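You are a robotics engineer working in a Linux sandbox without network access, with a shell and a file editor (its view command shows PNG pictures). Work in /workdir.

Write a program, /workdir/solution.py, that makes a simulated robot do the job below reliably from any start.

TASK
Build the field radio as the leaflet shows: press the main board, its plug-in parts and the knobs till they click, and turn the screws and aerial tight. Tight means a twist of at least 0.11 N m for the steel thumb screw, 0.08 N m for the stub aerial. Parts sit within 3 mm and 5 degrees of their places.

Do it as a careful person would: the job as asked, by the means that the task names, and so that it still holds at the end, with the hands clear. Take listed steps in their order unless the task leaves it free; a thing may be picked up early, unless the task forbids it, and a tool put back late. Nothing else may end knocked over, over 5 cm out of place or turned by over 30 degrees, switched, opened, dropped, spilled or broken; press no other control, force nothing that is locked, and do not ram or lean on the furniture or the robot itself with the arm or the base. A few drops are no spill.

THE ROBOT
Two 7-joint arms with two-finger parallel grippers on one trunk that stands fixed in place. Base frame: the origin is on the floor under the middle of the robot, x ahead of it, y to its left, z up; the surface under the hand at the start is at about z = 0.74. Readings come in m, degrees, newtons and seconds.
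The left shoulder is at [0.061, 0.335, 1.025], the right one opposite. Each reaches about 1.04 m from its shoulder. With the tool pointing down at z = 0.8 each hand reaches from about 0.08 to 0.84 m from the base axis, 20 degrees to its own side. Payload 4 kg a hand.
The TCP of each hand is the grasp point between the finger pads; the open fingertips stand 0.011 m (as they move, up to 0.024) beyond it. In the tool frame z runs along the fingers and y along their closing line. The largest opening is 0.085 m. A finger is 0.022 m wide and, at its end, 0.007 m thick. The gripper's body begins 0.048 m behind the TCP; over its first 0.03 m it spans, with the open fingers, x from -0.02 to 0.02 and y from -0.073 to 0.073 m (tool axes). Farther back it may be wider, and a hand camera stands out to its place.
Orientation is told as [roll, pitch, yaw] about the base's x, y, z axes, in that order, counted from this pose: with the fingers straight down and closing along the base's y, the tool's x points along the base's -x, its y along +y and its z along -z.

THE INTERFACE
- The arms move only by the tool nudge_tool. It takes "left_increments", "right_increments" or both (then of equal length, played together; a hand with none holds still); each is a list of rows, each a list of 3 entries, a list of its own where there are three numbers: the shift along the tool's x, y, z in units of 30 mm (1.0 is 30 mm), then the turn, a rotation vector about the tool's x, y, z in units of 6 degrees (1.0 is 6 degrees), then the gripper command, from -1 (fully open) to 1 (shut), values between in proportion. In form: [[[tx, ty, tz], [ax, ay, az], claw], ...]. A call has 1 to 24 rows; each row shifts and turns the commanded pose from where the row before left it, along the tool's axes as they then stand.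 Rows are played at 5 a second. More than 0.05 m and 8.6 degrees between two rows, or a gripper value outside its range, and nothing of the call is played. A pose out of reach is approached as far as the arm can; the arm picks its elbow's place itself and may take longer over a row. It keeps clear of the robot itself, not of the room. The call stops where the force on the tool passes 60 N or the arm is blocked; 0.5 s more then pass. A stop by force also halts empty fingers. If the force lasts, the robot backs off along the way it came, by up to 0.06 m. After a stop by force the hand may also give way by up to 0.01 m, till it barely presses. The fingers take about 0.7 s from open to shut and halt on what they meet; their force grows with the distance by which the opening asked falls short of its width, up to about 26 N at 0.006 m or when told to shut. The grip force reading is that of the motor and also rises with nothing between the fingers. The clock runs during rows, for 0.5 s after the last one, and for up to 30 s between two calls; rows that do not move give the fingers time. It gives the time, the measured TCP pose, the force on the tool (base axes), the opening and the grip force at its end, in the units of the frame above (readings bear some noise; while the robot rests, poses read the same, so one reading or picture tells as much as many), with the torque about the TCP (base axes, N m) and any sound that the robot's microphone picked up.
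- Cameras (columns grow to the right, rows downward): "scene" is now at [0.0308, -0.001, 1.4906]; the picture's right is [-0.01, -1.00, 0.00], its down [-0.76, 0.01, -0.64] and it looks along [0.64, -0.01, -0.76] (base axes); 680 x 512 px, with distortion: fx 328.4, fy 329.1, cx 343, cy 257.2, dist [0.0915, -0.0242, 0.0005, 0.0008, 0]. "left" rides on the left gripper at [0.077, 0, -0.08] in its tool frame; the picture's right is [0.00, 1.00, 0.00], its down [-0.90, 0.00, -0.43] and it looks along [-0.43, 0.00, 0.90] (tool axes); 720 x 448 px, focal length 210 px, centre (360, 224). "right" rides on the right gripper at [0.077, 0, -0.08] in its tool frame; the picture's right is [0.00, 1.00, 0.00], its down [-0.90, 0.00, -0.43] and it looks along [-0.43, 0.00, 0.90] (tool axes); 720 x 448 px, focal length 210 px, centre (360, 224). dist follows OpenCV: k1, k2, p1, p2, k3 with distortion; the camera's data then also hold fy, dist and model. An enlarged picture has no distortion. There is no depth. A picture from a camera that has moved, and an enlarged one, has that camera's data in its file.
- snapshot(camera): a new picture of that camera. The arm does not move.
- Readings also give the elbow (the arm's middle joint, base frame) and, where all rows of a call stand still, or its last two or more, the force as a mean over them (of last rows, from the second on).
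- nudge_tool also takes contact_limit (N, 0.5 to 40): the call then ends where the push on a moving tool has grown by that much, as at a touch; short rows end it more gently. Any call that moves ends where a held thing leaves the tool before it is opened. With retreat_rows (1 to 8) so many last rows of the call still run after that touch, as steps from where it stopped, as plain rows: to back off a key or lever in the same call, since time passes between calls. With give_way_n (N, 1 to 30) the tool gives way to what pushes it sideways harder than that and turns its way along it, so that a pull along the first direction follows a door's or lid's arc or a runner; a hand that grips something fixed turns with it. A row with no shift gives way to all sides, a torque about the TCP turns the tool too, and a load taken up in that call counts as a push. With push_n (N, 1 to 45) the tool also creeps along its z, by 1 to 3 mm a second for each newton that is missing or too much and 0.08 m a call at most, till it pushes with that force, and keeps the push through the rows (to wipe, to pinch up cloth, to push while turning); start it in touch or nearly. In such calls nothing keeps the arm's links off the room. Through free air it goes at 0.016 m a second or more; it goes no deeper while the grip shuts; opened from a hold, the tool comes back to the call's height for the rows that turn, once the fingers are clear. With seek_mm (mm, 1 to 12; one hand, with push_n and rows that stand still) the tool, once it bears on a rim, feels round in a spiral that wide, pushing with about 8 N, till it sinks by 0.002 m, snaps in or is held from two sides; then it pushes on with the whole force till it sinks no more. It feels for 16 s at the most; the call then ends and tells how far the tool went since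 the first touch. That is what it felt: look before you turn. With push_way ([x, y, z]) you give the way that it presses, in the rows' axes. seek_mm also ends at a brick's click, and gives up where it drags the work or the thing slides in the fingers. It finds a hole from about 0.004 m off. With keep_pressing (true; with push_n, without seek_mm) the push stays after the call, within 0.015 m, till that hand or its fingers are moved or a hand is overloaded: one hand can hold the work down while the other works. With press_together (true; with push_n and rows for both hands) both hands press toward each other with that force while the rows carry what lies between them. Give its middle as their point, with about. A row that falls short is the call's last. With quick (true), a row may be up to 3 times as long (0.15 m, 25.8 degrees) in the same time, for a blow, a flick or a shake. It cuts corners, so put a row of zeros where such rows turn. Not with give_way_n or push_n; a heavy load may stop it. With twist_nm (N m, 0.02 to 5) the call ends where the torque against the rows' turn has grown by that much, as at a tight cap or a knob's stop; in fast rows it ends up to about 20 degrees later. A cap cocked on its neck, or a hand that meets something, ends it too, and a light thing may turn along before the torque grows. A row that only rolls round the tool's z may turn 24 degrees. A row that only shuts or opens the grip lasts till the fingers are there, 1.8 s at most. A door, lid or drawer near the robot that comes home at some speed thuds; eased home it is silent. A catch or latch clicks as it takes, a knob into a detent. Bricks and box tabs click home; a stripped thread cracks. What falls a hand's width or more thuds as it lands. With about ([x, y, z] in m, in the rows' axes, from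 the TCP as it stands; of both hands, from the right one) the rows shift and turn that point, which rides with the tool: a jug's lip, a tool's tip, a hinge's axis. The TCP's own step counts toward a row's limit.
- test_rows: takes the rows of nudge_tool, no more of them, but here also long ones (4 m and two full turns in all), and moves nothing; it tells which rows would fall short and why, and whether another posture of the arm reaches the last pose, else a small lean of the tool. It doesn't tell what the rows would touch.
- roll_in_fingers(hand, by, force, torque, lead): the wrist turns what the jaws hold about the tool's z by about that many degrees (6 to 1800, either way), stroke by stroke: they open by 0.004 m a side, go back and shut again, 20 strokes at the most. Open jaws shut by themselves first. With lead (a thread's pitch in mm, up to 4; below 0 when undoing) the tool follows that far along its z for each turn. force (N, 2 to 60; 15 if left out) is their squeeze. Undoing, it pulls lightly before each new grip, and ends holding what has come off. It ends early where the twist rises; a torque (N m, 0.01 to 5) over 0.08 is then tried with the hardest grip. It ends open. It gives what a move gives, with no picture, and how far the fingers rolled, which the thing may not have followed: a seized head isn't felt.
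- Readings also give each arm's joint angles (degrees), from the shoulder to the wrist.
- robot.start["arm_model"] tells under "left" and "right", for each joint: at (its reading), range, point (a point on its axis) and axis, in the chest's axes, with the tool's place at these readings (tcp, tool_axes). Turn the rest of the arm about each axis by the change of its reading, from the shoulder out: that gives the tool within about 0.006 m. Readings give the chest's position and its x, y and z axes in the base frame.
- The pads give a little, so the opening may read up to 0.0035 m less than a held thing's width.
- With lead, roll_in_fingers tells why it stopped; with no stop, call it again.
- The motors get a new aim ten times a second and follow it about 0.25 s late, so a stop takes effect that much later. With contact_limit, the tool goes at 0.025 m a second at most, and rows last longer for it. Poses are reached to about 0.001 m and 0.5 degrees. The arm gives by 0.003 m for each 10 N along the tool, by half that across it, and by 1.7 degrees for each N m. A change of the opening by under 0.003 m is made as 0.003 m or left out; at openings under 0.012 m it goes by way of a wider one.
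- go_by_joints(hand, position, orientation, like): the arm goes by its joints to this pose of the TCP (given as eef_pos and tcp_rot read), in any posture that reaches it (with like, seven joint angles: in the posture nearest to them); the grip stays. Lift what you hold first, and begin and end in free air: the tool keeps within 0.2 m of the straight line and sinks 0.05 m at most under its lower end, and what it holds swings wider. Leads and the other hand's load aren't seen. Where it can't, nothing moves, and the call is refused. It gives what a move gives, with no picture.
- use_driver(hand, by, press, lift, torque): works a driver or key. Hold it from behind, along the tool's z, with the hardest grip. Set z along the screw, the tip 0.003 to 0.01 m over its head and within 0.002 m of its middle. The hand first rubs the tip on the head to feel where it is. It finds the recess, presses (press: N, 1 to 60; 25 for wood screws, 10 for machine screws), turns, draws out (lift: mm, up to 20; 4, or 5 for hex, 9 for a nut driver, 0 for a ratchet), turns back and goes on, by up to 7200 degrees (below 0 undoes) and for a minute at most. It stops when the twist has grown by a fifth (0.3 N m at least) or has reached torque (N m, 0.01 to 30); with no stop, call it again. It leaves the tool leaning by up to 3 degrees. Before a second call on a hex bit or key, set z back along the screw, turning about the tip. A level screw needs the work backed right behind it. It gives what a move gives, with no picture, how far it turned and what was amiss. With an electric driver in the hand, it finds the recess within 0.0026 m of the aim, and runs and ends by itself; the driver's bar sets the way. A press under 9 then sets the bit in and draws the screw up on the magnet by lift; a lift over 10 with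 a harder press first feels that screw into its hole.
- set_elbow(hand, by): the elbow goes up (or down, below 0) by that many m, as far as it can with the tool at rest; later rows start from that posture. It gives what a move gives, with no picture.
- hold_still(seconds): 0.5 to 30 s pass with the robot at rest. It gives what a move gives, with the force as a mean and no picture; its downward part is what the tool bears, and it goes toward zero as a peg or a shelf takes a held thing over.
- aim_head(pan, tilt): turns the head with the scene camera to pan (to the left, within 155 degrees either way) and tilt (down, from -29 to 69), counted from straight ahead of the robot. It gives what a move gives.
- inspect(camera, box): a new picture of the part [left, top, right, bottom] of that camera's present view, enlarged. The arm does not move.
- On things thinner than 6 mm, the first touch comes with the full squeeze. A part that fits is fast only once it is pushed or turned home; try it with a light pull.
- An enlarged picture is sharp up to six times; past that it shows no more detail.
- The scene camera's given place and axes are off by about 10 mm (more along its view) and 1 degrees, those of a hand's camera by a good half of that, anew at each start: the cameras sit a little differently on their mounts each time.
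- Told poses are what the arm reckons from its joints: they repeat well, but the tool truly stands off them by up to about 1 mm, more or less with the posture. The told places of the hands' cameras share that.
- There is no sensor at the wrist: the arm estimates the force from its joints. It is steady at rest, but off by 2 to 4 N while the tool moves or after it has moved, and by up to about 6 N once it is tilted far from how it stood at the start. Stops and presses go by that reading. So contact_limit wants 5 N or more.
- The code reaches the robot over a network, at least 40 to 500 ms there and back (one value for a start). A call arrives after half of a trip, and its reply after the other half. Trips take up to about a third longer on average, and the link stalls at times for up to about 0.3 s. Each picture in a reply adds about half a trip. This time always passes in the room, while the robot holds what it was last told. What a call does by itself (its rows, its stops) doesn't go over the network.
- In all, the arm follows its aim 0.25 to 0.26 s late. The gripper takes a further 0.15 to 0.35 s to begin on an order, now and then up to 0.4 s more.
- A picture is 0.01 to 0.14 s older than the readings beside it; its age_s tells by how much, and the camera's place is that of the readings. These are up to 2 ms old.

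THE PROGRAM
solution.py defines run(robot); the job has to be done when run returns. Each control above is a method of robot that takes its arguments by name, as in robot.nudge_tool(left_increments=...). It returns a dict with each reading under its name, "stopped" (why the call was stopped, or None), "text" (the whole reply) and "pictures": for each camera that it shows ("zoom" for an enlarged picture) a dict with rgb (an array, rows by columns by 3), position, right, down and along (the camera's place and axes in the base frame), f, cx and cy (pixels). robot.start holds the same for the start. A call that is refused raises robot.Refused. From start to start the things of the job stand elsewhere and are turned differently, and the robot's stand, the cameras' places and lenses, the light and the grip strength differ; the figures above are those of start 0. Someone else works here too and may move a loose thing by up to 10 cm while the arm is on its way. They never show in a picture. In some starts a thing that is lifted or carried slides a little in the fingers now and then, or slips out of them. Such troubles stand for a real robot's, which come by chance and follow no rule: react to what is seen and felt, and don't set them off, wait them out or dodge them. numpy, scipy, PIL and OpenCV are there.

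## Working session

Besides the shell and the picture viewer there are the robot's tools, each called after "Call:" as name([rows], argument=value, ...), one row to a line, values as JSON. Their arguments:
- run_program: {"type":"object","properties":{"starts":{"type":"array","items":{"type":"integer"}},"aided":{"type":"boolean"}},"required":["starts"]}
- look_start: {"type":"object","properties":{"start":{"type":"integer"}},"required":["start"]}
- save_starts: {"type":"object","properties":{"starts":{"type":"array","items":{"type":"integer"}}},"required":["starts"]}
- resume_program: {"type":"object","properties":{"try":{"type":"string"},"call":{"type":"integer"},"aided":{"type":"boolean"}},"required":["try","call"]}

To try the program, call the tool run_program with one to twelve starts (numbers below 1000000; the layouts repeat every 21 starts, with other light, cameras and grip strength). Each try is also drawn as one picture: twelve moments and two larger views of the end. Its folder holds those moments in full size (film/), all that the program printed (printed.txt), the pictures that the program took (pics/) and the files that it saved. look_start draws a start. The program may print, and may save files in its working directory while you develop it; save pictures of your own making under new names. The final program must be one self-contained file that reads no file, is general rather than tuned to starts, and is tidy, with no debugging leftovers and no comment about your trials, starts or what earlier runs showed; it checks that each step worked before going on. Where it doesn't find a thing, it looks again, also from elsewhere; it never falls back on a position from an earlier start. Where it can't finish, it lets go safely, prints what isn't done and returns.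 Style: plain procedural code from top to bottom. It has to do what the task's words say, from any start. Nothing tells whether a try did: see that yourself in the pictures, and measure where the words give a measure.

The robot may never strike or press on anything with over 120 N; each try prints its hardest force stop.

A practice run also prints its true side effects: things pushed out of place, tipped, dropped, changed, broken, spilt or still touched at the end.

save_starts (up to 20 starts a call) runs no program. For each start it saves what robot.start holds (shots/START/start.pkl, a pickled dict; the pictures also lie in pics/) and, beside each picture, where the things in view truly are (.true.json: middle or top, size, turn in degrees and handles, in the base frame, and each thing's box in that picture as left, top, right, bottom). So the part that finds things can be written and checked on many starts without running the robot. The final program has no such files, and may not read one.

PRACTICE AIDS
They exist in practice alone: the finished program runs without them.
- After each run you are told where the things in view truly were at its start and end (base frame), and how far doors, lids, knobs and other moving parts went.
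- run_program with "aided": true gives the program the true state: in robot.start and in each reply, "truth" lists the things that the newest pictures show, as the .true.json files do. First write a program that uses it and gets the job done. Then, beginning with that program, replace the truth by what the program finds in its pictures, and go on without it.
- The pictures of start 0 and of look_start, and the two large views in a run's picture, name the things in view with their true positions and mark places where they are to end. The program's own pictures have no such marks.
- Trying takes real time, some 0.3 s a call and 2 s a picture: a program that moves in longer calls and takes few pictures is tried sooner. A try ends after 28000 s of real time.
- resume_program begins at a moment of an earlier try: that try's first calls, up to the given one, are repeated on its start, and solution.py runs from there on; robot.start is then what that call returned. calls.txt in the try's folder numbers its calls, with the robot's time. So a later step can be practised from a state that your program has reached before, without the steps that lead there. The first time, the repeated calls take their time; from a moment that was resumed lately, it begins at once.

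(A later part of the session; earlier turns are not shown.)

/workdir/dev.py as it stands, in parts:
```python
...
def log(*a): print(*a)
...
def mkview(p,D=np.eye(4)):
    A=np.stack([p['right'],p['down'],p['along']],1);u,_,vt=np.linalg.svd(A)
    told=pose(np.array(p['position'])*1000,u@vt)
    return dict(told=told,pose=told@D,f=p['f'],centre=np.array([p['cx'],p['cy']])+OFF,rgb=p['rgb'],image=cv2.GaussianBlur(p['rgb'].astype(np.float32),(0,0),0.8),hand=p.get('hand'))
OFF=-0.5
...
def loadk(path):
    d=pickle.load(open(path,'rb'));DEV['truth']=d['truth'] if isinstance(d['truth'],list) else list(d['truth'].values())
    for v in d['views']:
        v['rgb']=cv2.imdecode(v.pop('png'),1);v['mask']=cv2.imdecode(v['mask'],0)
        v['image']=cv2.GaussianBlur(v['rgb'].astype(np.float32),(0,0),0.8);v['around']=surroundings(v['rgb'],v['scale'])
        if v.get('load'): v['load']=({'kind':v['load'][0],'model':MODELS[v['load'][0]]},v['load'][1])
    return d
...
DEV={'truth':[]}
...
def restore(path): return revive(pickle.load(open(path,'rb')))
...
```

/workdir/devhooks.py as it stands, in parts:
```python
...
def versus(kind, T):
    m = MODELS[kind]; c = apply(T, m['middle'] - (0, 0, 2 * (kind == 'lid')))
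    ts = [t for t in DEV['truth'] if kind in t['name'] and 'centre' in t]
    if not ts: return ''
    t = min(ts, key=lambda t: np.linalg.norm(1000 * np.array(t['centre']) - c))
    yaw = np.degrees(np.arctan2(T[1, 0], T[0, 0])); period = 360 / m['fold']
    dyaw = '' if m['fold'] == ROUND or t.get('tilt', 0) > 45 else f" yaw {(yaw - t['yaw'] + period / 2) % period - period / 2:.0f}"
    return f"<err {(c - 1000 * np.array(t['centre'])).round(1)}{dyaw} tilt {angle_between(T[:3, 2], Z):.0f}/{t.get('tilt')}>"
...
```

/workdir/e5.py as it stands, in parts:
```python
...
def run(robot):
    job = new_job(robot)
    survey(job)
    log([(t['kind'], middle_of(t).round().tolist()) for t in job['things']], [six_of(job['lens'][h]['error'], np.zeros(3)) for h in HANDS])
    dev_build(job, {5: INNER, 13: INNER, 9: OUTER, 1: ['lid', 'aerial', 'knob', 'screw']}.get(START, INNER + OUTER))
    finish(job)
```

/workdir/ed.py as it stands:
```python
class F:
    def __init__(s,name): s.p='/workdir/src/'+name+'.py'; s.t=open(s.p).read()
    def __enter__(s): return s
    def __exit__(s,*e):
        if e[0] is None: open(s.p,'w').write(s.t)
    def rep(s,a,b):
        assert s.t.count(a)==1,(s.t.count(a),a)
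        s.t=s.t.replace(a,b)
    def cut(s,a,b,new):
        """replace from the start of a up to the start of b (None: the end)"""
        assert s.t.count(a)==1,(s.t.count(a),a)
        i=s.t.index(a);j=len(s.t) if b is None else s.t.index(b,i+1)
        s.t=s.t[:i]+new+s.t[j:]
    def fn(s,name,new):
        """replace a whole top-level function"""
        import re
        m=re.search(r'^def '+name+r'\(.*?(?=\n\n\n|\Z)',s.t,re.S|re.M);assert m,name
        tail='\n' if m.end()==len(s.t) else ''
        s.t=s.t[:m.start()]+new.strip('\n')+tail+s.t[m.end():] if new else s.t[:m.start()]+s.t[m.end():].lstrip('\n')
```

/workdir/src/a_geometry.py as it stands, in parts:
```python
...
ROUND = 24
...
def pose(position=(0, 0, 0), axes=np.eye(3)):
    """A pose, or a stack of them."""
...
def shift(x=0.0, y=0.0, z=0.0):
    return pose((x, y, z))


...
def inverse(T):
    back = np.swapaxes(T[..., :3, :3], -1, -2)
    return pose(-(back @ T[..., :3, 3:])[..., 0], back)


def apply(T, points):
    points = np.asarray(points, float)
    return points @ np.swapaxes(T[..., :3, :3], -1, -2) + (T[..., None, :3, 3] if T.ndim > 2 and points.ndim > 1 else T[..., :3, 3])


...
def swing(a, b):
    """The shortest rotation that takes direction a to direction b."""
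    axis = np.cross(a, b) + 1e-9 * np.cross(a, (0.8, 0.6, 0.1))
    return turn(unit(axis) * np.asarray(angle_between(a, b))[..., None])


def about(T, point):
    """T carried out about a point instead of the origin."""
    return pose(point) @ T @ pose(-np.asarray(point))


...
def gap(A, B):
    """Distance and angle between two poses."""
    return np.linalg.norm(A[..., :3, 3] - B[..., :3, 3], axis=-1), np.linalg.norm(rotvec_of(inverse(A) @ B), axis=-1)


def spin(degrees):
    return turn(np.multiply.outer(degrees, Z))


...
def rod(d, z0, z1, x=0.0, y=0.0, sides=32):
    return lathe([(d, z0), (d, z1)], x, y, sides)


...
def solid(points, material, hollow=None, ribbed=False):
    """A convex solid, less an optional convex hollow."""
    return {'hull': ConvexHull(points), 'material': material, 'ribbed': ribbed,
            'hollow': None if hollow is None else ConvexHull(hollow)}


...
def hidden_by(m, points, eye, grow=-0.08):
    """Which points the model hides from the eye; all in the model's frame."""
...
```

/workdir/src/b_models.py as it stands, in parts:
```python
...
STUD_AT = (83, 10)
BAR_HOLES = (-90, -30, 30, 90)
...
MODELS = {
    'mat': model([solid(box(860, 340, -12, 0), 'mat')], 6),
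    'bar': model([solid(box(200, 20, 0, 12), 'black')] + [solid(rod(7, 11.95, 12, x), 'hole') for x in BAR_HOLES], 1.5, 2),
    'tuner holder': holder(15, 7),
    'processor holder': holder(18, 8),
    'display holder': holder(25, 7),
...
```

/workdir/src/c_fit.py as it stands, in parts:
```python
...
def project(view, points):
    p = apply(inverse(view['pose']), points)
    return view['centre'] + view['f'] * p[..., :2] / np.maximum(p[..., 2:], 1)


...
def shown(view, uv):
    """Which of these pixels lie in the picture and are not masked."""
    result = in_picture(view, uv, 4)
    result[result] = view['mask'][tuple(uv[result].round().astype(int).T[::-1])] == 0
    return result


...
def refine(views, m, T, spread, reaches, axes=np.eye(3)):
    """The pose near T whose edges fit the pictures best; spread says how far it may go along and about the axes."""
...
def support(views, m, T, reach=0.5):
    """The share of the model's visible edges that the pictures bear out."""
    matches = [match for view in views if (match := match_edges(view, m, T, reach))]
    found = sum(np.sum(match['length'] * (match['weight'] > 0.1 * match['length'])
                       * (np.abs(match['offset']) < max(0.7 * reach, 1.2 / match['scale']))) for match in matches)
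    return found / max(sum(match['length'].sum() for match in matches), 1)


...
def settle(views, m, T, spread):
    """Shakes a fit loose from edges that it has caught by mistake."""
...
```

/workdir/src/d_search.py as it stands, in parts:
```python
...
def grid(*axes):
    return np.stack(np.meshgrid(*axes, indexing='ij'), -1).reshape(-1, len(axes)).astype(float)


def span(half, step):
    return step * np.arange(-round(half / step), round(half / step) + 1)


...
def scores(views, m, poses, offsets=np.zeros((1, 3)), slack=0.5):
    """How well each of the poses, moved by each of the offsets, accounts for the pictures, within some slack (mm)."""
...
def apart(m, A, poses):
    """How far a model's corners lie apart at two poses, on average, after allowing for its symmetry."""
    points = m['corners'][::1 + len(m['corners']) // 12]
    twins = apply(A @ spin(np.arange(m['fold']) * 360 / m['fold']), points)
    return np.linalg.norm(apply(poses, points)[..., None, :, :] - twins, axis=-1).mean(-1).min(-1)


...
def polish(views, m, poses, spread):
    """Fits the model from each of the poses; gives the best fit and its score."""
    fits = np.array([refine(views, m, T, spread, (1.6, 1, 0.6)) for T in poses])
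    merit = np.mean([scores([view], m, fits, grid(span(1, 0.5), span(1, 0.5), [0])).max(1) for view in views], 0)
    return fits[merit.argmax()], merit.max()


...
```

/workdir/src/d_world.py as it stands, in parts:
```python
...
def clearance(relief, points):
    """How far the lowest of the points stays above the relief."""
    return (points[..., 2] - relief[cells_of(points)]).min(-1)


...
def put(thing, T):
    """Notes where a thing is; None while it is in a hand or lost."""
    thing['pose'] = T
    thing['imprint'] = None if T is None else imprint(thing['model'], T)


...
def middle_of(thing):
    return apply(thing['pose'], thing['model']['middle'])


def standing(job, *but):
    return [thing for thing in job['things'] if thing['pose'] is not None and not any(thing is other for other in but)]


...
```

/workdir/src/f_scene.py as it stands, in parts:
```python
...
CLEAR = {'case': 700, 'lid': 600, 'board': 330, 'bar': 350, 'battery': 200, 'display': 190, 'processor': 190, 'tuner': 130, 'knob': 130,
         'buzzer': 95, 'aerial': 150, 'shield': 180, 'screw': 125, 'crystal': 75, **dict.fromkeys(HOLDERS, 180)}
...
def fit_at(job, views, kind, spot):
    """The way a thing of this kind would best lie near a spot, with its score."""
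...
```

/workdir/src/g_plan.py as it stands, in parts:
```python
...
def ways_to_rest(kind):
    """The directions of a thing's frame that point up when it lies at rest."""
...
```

```bash
cd /workdir && export OMP_NUM_THREADS=1 OPENBLAS_NUM_THREADS=1 && grep -A4 "^def rod\|^def lathe" src/a_geometry.py && python - <<'E'
from ed import F
with F('b_models') as f:
    f.rep("STUD_AT = (83, 10)","STUD_AT = (82, 8)")
    f.rep("solid(rod(13, top, 10, *STUD_AT), 'brass')","solid(apply(shift(*STUD_AT) @ spin(30), rod(13.4, top, 10, sides=6)), 'brass')")
with F('f_scene') as f:
    f.rep('''def unlikely(job, kind, T):''','''def perches(job, kind):
    """The poses in which screws stand in the bar."""
    bars = [thing for thing in standing(job) if thing['kind'] == 'bar' and kind == 'screw']
    return [bar['pose'] @ shift(x, 0, 3) for bar in bars for x in BAR_HOLES]


def unlikely(job, kind, T):''')
with F('h_job') as f:
    f.rep('''def look_closely(job, hand, thing, tool):''','''def rolled_up(kind, T):
    """A round thing that lies on its side, told with its x axis upward."""
    lying = (kind == 'buzzer' or MODELS[kind]['fold'] == ROUND) and abs(T[2, 2]) < 0.94
    return T @ spin(lying * np.degrees(np.arctan2(T[2, 1], T[2, 0])))


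def at_rest(job, kind, T):
    """The pose nearest to T in which a thing would lie at rest, in the bar or on the level."""
    m, ups, T = MODELS[kind], ways_to_rest(kind), rolled_up(kind, T)
    for perch in perches(job, kind):
        if apart(m, T, perch) < 7:
            return perch
    T = about(swing(T[:3, :3] @ ups[(ups @ T[2, :3]).argmax()], Z), apply(T, m['middle'])) @ T
    return shift(z=-clearance(job['ground'], apply(T, m['corners']))) @ T


def fit_lying(job, views, thing):
    """The pose of a loose thing near its noted place, and how sure that is; lying at rest counts in favour of a pose."""
    kind, m = thing['kind'], thing['model']
    free, level = (1, 1, 1, 3, 3, 3), (1.5, 1.5, 0.4, 0.2, 0.2, 4)
    found = [polish(views, m, [thing['pose']], (3, 3, 3, 6, 6, 6))[0], fit_at(job, views, kind, middle_of(thing))[0]]
    found = [T for T in found if T is not None]
    fits = [(settle(views, m, T, free), 0) for T in found]
    fits += [(settle(views, m, refine(views, m, at_rest(job, kind, T), level, (2, 1.2, 0.8)), level), 0.1) for T in [thing['pose'], *found]]
    poses, favour = map(np.array, zip(*fits))
    score = np.mean([[scores([view], m, T[None], grid(span(1, 0.5), span(1, 0.5), [0])).max() for T in poses] for view in views], 0)
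    merit = np.array([support(views, m, T) for T in poses]) + 0.5 * score / max(score.max(), CLEAR[kind])
    DEV['fits'] = [(versus(kind, T), round(support(views, m, T), 2), round(s)) for T, s in zip(poses, score)] #dev
    best = (merit + favour).argmax()
    return poses[best], merit[best]


def pads_shown(views, m, T):
    """How clearly the views show the gold pads of a module where this pose puts them."""
    total = 0
    for view in views:
        gold = np.log(view['image'] + 12) @ np.float32((0, 1.5, -1))
        for dot in m['dots'][~hidden_by(m, m['dots'] + 0.1 * Z, apply(inverse(T), view['pose'][:3, 3]))]:
            middle, ring = (project(view, apply(T, dot + rod(width, 0, 0, sides=12))) for width in (0.8, 2.6))
            if shown(view, ring).all():
                middle, ring = (gold[tuple(uv.round().astype(int).T[::-1])] for uv in (middle, ring))
                total += np.clip((middle.max() - np.median(ring)) / 0.2 - 1, -1, 1)
    return total


def look_closely(job, hand, thing, tool):''')
E
cat > t52.py <<'E'
from dev import *
import sys,time
for f in sorted(glob.glob(f'runs/{sys.argv[1]}/k/*_close_{sys.argv[2] if len(sys.argv)>2 else ""}*')):
    n=int(os.path.basename(f)[:4]); run=f.split('/')[1]
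    ck=max(c for c in glob.glob(f'runs/{run}/ck/*') if int(os.path.basename(c)[:4])<=n)
    job=restore(ck); d=loadk(f); kind=d['kind']
    thing=min((t for t in standing(job) if t['kind']==kind),key=lambda t:gap(t['pose'],d['before'])[0]); put(thing,d['before'])
    t0=time.time(); T,merit=fit_lying(job,d['views'],thing)
    print(run[4:],n,kind,round(merit,2),'OLD',versus(kind,d['T'])[5:-1],'NEW',versus(kind,T)[5:-1],[(a.split('tilt ')[-1][:-1],b,c) for a,b,c in DEV['fits']] if len(sys.argv)>3 else '', [round(float(pads_shown(d['views'],MODELS[kind],T@spin(w))),1) for w in (0,180)] if kind in('tuner','display') else '',round(time.time()-t0))
E
python t52.py '014_start[19]' '' v | sed 's/np.float64//g;s/np.float32//g' > o1.txt & python t52.py '014_start[15]*' '' v | grep -v "^start1 " | sed 's/np.float64//g' > o2.txt; wait; cat o1.txt o2.txt | sed "s/'//g; s/  */ /g; s/(\([0-9.]*\))/\1/g" | cut -c1-260
```

```text
def lathe(profile, x=0.0, y=0.0, sides=32):
    """A turned shape from (diameter, height) pairs."""
    a = np.arange(sides) * 2 * np.pi / sides
    return np.vstack([np.c_[x + d / 2 * np.cos(a), y + d / 2 * np.sin(a), np.full(sides, z)] for d, z in profile])

--
def rod(d, z0, z1, x=0.0, y=0.0, sides=32):
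    return lathe([(d, z0), (d, z1)], x, y, sides)


def rounded(w, d, z0, z1, r, x=0.0, y=0.0):
start1 78 lid 1.44 OLD [ 0.4 -0.2 0.5] yaw 0 tilt 0/0 NEW [ 0.4 -0.4 0.4] yaw 0 tilt 0/0 [(0/0, 0.94, 1163), (0/0, 0.94, 1159), (0/0, 0.32, 273), (0/0, 0.31, 281), (0/0, 0.31, 279)] 3
start1 100 aerial 1.04 OLD NEW [(, 0.7, 120), (, 0.69, 132), (, 0.64, 120), (, 0.64, 119), (, 0.61, 128)] 2
start1 143 knob 1.3 OLD [-1.3 -0.9 -0.8] tilt 5/0 NEW [-0.6 -1. -0.2] tilt 0/0 [(0/0, 0.83, 117), (0/0, 0.84, 124), (0/0, 0.83, 116), (0/0, 0.83, 116), (0/0, 0.83, 122)] 1
start1 165 knob 1.33 OLD [-0.6 -0.9 -0. ] tilt 0/0 NEW [-0.6 -0.9 0.1] tilt 0/0 [(0/0, 0.85, 110), (0/0, 0.87, 123), (0/0, 0.85, 110), (0/0, 0.85, 110), (0/0, 0.86, 122)] 1
start1 187 knob 1.31 OLD [-1. -0.3 -0.1] tilt 7/0 NEW [-0.7 -1. 0.4] tilt 0/0 [(0/0, 0.89, 106), (0/0, 0.89, 112), (0/0, 0.88, 106), (0/0, 0.89, 106), (0/0, 0.88, 112)] 1
start1 210 screw 1.15 OLD [-1.1 -0.2 -0.1] tilt 89/90 NEW [-1.4 -0.1 -0.4] tilt 90/90 [(89/90, 0.71, 113), (89/90, 0.7, 114), (90/90, 0.71, 109), (90/90, 0.7, 112), (90/90, 0.7, 112)] 1
start1 236 screw 1.16 OLD [-0.9 -0.5 0.4] tilt 91/90 NEW [-1.2 -0.6 -0.3] tilt 91/90 [(91/90, 0.76, 84), (91/90, 0.79, 92), (90/90, 0.7, 79), (90/90, 0.7, 81), (90/90, 0.7, 80)] 1
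start1 261 screw 1.16 OLD [-1.6 -2.1 -0.7] tilt 103/103 NEW [-1.3 -1.1 -0.8] tilt 103/103 [(103/103, 0.74, 106), (103/103, 0.72, 109), (90/103, 0.38, 80), (90/103, 0.42, 91), (90/103, 0.47, 90)] 1
start1 282 screw 1.07 OLD [ 0. -0.6 -1.1] tilt 89/90 NEW [ 0. -0.6 -1.3] tilt 90/90 [(89/90, 0.67, 107), (89/90, 0.64, 108), (90/90, 0.6, 114), (90/90, 0.61, 113), (90/90, 0.61, 114)] 1
start9 91 lid 1.44 OLD [0.2 0.1 0.6] yaw 0 tilt 0/0 NEW [0.1 0.1 0.6] yaw 0 tilt 0/0 [(0/0, 0.94, 1156), (0/0, 0.94, 1156), (0/0, 0.33, 243), (0/0, 0.33, 244), (0/0, 0.33, 243)] 3
start9 111 screw 1.1 OLD [0.4 0.7 0. ] tilt 90/90 NEW [ 0.6 0.6 -0.1] tilt 90/90 [(89/90, 0.68, 101), (92/90, 0.72, 99), (90/90, 0.7, 100), (90/90, 0.7, 100), (90/90, 0.67, 99)] 1
start9 133 screw 1.11 OLD [2. 0.8 2.1] tilt 9/0 NEW [-0.6 0.2 -0.3] tilt 0/0 [(3/0, 0.87, 79), (9/0, 0.75, 87), (0/0, 0.79, 79), (0/0, 0.79, 79), (0/0, 0.79, 79)] 1
start9 162 screw 1.16 OLD [ 0.3 0.8 -0.2] tilt 87/90 NEW [-0.3 1.2 0.6] tilt 90/90 [(91/90, 0.67, 122), (90/90, 0.67, 119), (90/90, 0.67, 122), (90/90, 0.66, 123), (90/90, 0.66, 124)] 1
start9 175 screw 1.24 OLD [-0.4 1.2 0.4] tilt 89/90 NEW [-0.3 1.1 0.5] tilt 90/90 [(91/90, 0.79, 131), (91/90, 0.73, 131), (90/90, 0.74, 130), (90/90, 0.74, 131), (90/90, 0.74, 130)] 1
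start9 191 screw 1.25 OLD [-0.1 1.2 -0.2] tilt 104/103 NEW [-0.5 1.1 -0.9] tilt 108/103 [(104/103, 0.77, 129), (108/103, 0.75, 137), (90/103, 0.48, 107), (90/103, 0.42, 101), (90/103, 0.44, 103)] 1
start9 209 screw 0.53 OLD [ -0.5 -11.5 -5.8] tilt 99/180 NEW [-0.3 -8.9 -2.3] tilt 90/180 [(90/180, 0.02, -51), (86/180, 0.29, 67), (90/180, 0.09, -38), (90/180, 0.09, -39), (90/180, 0.26, 67)] 1
start9 216 knob 1.38 OLD [-0.2 0.9 0.3] tilt 1/0 NEW [-0.1 0.9 0.5] tilt 0/0 [(0/0, 0.88, 136), (0/0, 0.87, 143), (0/0, 0.88, 135), (0/0, 0.88, 135), (0/0, 0.88, 144)] 1
start9 239 knob 1.26 OLD [-0.3 0.8 0.4] tilt 0/0 NEW [-0.2 0.8 0.4] tilt 0/0 [(0/0, 0.84, 113), (0/0, 0.79, 121), (0/0, 0.8, 113), (0/0, 0.78, 115), (0/0, 0.8, 118)] 1
start9 263 knob 1.37 OLD [-0.2 -0. 0.6] tilt 0/0 NEW [-0.2 -0. 0.8] tilt 0/0 [(0/0, 0.86, 133), (0/0, 0.87, 133), (0/0, 0.86, 131), (0/0, 0.85, 131), (0/0, 0.87, 133)] 1
start9 287 aerial 1.16 OLD [0.3 1. 2.3] tilt 1/0 NEW [0.2 1. 1.5] tilt 0/0 [(1/0, 0.75, 130), (1/0, 0.73, 126), (0/0, 0.71, 130), (0/0, 0.72, 131), (0/0, 0.72, 132)] 2
start13 78 board 1.29 OLD [ 0.2 -0.9 0.4] yaw 0 tilt 1/0 NEW [ 0.2 -0.3 0.5] yaw 0 tilt 1/0 [(1/0, 0.79, 368), (1/0, 0.79, 364), (0/0, 0.34, 14), (0/0, 0.35, 10), (0/0, 0.33, 3)] 4
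start13 103 processor 1.44 OLD [-0. -0.2 1. ] yaw 0 tilt 2/0 NEW [-0.1 -0.3 0.8] yaw -0 tilt 0/0 [(2/0, 0.93, 272), (2/0, 0.93, 273), (0/0, 0.94, 271), (0/0, 0.95, 271), (0/0, 0.94, 271)] 2
start13 127 tuner 1.4 OLD [-0.1 -0.9 -0.6] yaw 0 tilt 1/0 NEW [-0.1 -0.9 -0.8] yaw -0 tilt 0/0 [(1/0, 0.89, 198), (0/0, 0.89, 197), (0/0, 0.9, 199), (0/0, 0.9, 199), (0/0, 0.9, 199)] [10.0, -1.9] 2
start13 135 tuner 1.31 OLD [-0.1 -0.9 -0.8] yaw -0 tilt 2/0 NEW [-0.4 -0.8 -0.7] yaw 0 tilt 0/0 [(1/0, 0.88, 175), (1/0, 0.89, 199), (0/0, 0.81, 180), (0/0, 0.81, 178), (0/0, 0.81, 201)] [10.0, -7.6] 1
start13 146 tuner 1.27 OLD [-1.1 0.1 -0.6] yaw 0 tilt 2/0 NEW [-1.3 0.2 -1.1] yaw 1 tilt 0/0 [(2/0, 0.68, 173), (2/0, 0.79, 197), (0/0, 0.78, 177), (0/0, 0.79, 181), (0/0, 0.77, 197)] [10.0, -7.7] 1
start13 157 tuner 1.23 OLD [-0.2 -0.1 -0. ] yaw 1 tilt 1/0 NEW [-0.3 -0.1 -0. ] yaw 1 tilt 0/0 [(1/0, 0.81, 162), (1/0, 0.82, 184), (0/0, 0.72, 166), (0/0, 0.73, 164), (0/0, 0.73, 181)] [9.8, -2.4] 1
start13 169 display 1.12 OLD [0. 0. 0.8] yaw 0 tilt 6/0 NEW [-0.3 0.5 0. ] yaw 0 tilt 0/0 [(1/0, 0.64, 195), (6/0, 0.66, 227), (0/0, 0.63, 205), (0/0, 0.64, 205), (0/0, 0.63, 221)] [2.4, -0.7] 3
start13 177 display 1.37 OLD [-0.5 -0.3 0.3] yaw 0 tilt 0/0 NEW [-0.5 -0.3 0.3] yaw 0 tilt 0/0 [(0/0, 0.88, 228), (1/0, 0.89, 222), (0/0, 0.88, 227), (0/0, 0.87, 227), (0/0, 0.88, 227)] [3.0, -2.1] 2
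start13 199 crystal 0.94 OLD [ 0.3 -0.2 -0.7] tilt 88/90 NEW [-0.2 0.6 0.5] tilt 90/90 [(86/90, 0.75, 31), (95/90, 0.69, 32), (90/90, 0.72, 33), (90/90, 0.72, 33), (90/90, 0.72, 33)] 1
start13 213 crystal 0.89 OLD [-0.4 -0. 0.2] tilt 88/90 NEW [-0.3 -0.1 0.3] tilt 90/90 [(90/90, 0.25, -29), (85/90, 0.77, 26), (90/90, 0.23, -22), (90/90, 0.23, -22), (90/90, 0.75, 22)] 1
start13 233 crystal 1.27 OLD [ 0.7 -0.9 0.4] yaw 0 tilt 51/0 NEW [-0. 0.3 0.4] yaw -0 tilt 0/0 [(0/0, 0.89, 55), (52/0, 0.5, 59), (0/0, 0.89, 58), (0/0, 0.89, 58), (90/0, 0.42, 37)] 1
start13 243 crystal 0.87 OLD [ 0.7 -0.5 1.7] yaw 0 tilt 52/0 NEW [2.1 0.1 1.1] yaw 0 tilt 47/0 [(47/0, 0.6, 40), (52/0, 0.49, 38), (90/0, 0.33, -10), (90/0, 0.28, -12), (90/0, 0.28, -13)] 1
start13 270 crystal 1.32 OLD [-1.3 -0. 0.6] tilt 96/90 NEW [-0.9 -0.1 0.5] tilt 90/90 [(0/90, 0.09, -25), (93/90, 0.76, 83), (0/90, 0.08, -30), (0/90, 0.07, -31), (90/90, 0.83, 81)] 1
start13 289 crystal 0.94 OLD [-0.7 0.7 0.3] tilt 85/90 NEW [-0.5 0.9 0.8] tilt 90/90 [(84/90, 0.76, 26), (85/90, 0.77, 30), (90/90, 0.73, 31), (90/90, 0.73, 31), (90/90, 0.71, 26)] 1
start13 308 crystal 1.17 OLD [-0.7 -0.3 -0.4] yaw -1 tilt 1/0 NEW [-0.6 -0.4 -0.2] yaw -1 tilt 0/0 [(1/0, 0.81, 54), (52/0, 0.56, 65), (0/0, 0.8, 56), (0/0, 0.79, 55), (90/0, 0.35, 36)] 1
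start13 330 buzzer 1.48 OLD [-0.1 -0.3 0.1] yaw -18 tilt 0/0 NEW [-0.1 -0.3 0.2] yaw -18 tilt 0/0 [(1/0, 1.0, 105), (0/0, 0.98, 106), (0/0, 0.99, 104), (0/0, 0.99, 104), (0/0, 0.98, 104)] 1
start13 338 buzzer 1.47 OLD [-0.4 -0.8 0.1] yaw 0 tilt 1/0 NEW [-0.5 -0.8 0.1] yaw -42 tilt 0/0 [(1/0, 0.98, 110), (1/0, 0.98, 109), (0/0, 0.98, 108), (0/0, 0.98, 108), (0/0, 0.98, 108)] 1
start13 360 battery 1.47 OLD [-0.1 -0.7 0.5] yaw 0 tilt 0/0 NEW [-0.1 -0.6 0.5] yaw 0 tilt 0/0 [(0/0, 0.97, 220), (0/0, 0.97, 227), (0/0, 0.97, 219), (0/0, 0.97, 219), (0/0, 0.97, 228)] 2
start13 390 shield 1.27 OLD [-0.3 0.2 -0.1] yaw -0 tilt 2/0 NEW [-0.2 0.2 -0.1] yaw 0 tilt 2/0 [(2/0, 0.77, 270), (2/0, 0.78, 275), (0/0, 0.63, 279), (0/0, 0.63, 279), (0/0, 0.63, 279)] 2
start5 78 board 1.3 OLD [-0.1 0.2 -0.1] yaw -0 tilt 0/0 NEW [-0. 0.2 -0.2] yaw -0 tilt 0/0 [(0/0, 0.79, 402), (0/0, 0.8, 401), (0/0, 0.42, 132), (0/0, 0.39, 126), (0/0, 0.39, 33)] 4
start5 100 processor 1.31 OLD [-0.1 -0.2 0.4] yaw 1 tilt 1/0 NEW [-0. -0.2 0.3] yaw 0 tilt 0/0 [(0/0, 0.81, 237), (0/0, 0.81, 237), (0/0, 0.81, 238), (0/0, 0.81, 238), (0/0, 0.81, 238)] 2
start5 115 processor 1.4 OLD [-0.4 0.8 -0.4] yaw 1 tilt 3/0 NEW [-0.4 0.8 -0.3] yaw 1 tilt 3/0 [(3/0, 0.9, 263), (3/0, 0.9, 260), (0/0, 0.81, 246), (0/0, 0.8, 246), (0/0, 0.8, 246)] 2
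start5 144 tuner 1.28 OLD [-0.4 0. -0.8] yaw 0 tilt 2/0 NEW [-0.5 0. -0.8] yaw 0 tilt 0/0 [(2/0, 0.77, 216), (2/0, 0.77, 216), (0/0, 0.78, 225), (0/0, 0.78, 225), (0/0, 0.78, 225)] [9.4, -4.2] 1
start5 152 tuner 1.27 OLD [-0.6 -0. -0.4] yaw 0 tilt 2/0 NEW [-0.5 -0.2 -0.7] yaw 0 tilt 0/0 [(1/0, 0.8, 189), (1/0, 0.77, 217), (0/0, 0.78, 190), (0/0, 0.78, 190), (0/0, 0.77, 218)] [9.8, -4.9] 1
start5 168 tuner 1.38 OLD [-0.7 -0.3 -0.6] yaw 180 tilt 1/0 NEW [-0.6 -0.3 -0.5] yaw -0 tilt 0/0 [(1/0, 0.86, 192), (1/0, 0.87, 202), (0/0, 0.88, 190), (0/0, 0.88, 190), (0/0, 0.88, 203)] [4.7, -5.1] 1
start5 210 display 1.38 OLD [-0.2 -0.1 0.1] yaw 180 tilt 2/0 NEW [-0.3 -0.1 0.2] yaw -0 tilt 0/0 [(2/0, 0.89, 272), (2/0, 0.89, 271), (0/0, 0.88, 275), (0/0, 0.88, 275), (0/0, 0.88, 276)] [2.0, -0.8] 2
start5 218 display 1.44 OLD [-0.2 -0.1 0.1] yaw 180 tilt 1/0 NEW [-0.3 -0.1 -0.1] yaw 180 tilt 0/0 [(1/0, 0.93, 282), (1/0, 0.93, 282), (0/0, 0.94, 282), (0/0, 0.93, 282), (0/0, 0.93, 282)] [-1.1, 1.6] 2
start5 246 display 1.47 OLD [-0.9 0.4 -0.2] yaw 0 tilt 1/0 NEW [-1. 0.4 -0.3] yaw 0 tilt 0/0 [(0/0, 0.98, 248), (1/0, 0.98, 249), (0/0, 0.97, 250), (0/0, 0.97, 250), (0/0, 0.97, 250)] [2.0, -2.0] 2
start5 275 crystal 1.04 OLD [1.1 0.3 0.1] tilt 57/56 NEW [ 1. 0.7 -0.4] tilt 55/56 [(55/56, 0.91, 19), (57/56, 0.86, 21), (65/56, 0.73, 19), (65/56, 0.74, 19), (65/56, 0.76, 19)] 1
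start5 291 crystal 1.39 OLD [-0.1 0.1 -0.3] yaw 0 tilt 0/0 NEW [-0.9 -0.4 -0.3] yaw 1 tilt 0/0 [(2/0, 0.96, 66), (39/0, 0.6, 65), (0/0, 0.94, 68), (0/0, 0.94, 68), (65/0, 0.33, 40)] 1
start5 313 buzzer 1.5 OLD [-0.1 0.1 -0.5] yaw -19 tilt 0/0 NEW [-0.1 0.2 -0.5] yaw 1 tilt 0/0 [(0/0, 1.0, 110), (0/0, 1.0, 111), (0/0, 1.0, 111), (0/0, 1.0, 110), (0/0, 1.0, 112)] 1
start5 323 buzzer 1.48 OLD [ 0.2 -0.6 0.3] yaw -1 tilt 1/0 NEW [ 0.2 -0.7 0.5] yaw 7 tilt 0/0 [(1/0, 0.98, 101), (1/0, 0.99, 107), (0/0, 0.98, 101), (0/0, 0.98, 101), (0/0, 0.98, 109)] 1
start5 341 buzzer 1.42 OLD [-0.3 0.3 0.1] yaw -2 tilt 1/0 NEW [-0.2 0.4 0.2] yaw 43 tilt 0/0 [(1/0, 0.9, 110), (0/0, 0.91, 111), (0/0, 0.92, 111), (0/0, 0.89, 111), (0/0, 0.92, 111)] 1
start5 363 battery 1.35 OLD [-0.2 -0. -0.1] yaw -0 tilt 2/0 NEW [-0.4 0.2 -0.1] yaw -0 tilt 0/0 [(2/0, 0.89, 204), (1/0, 0.92, 200), (0/0, 0.83, 206), (0/0, 0.85, 206), (0/0, 0.85, 206)] 1
start5 387 shield 1.11 OLD [ 0.2 -0.1 0.4] yaw -1 tilt 1/0 NEW [0.5 0.3 0.2] yaw -0 tilt 0/0 [(1/0, 0.78, 111), (2/0, 0.77, 123), (0/0, 0.75, 116), (0/0, 0.8, 113), (0/0, 0.79, 110)] 1Traceback (most recent call last):
  File "/workdir/t52.py", line 7, in <module>
    thing=min((t for t in standing(job) if t['kind']==kind),key=lambda t:gap(t['pose'],d['before'])[0]); put(thing,d['before'])
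ValueError: min() iterable argument is empty
```

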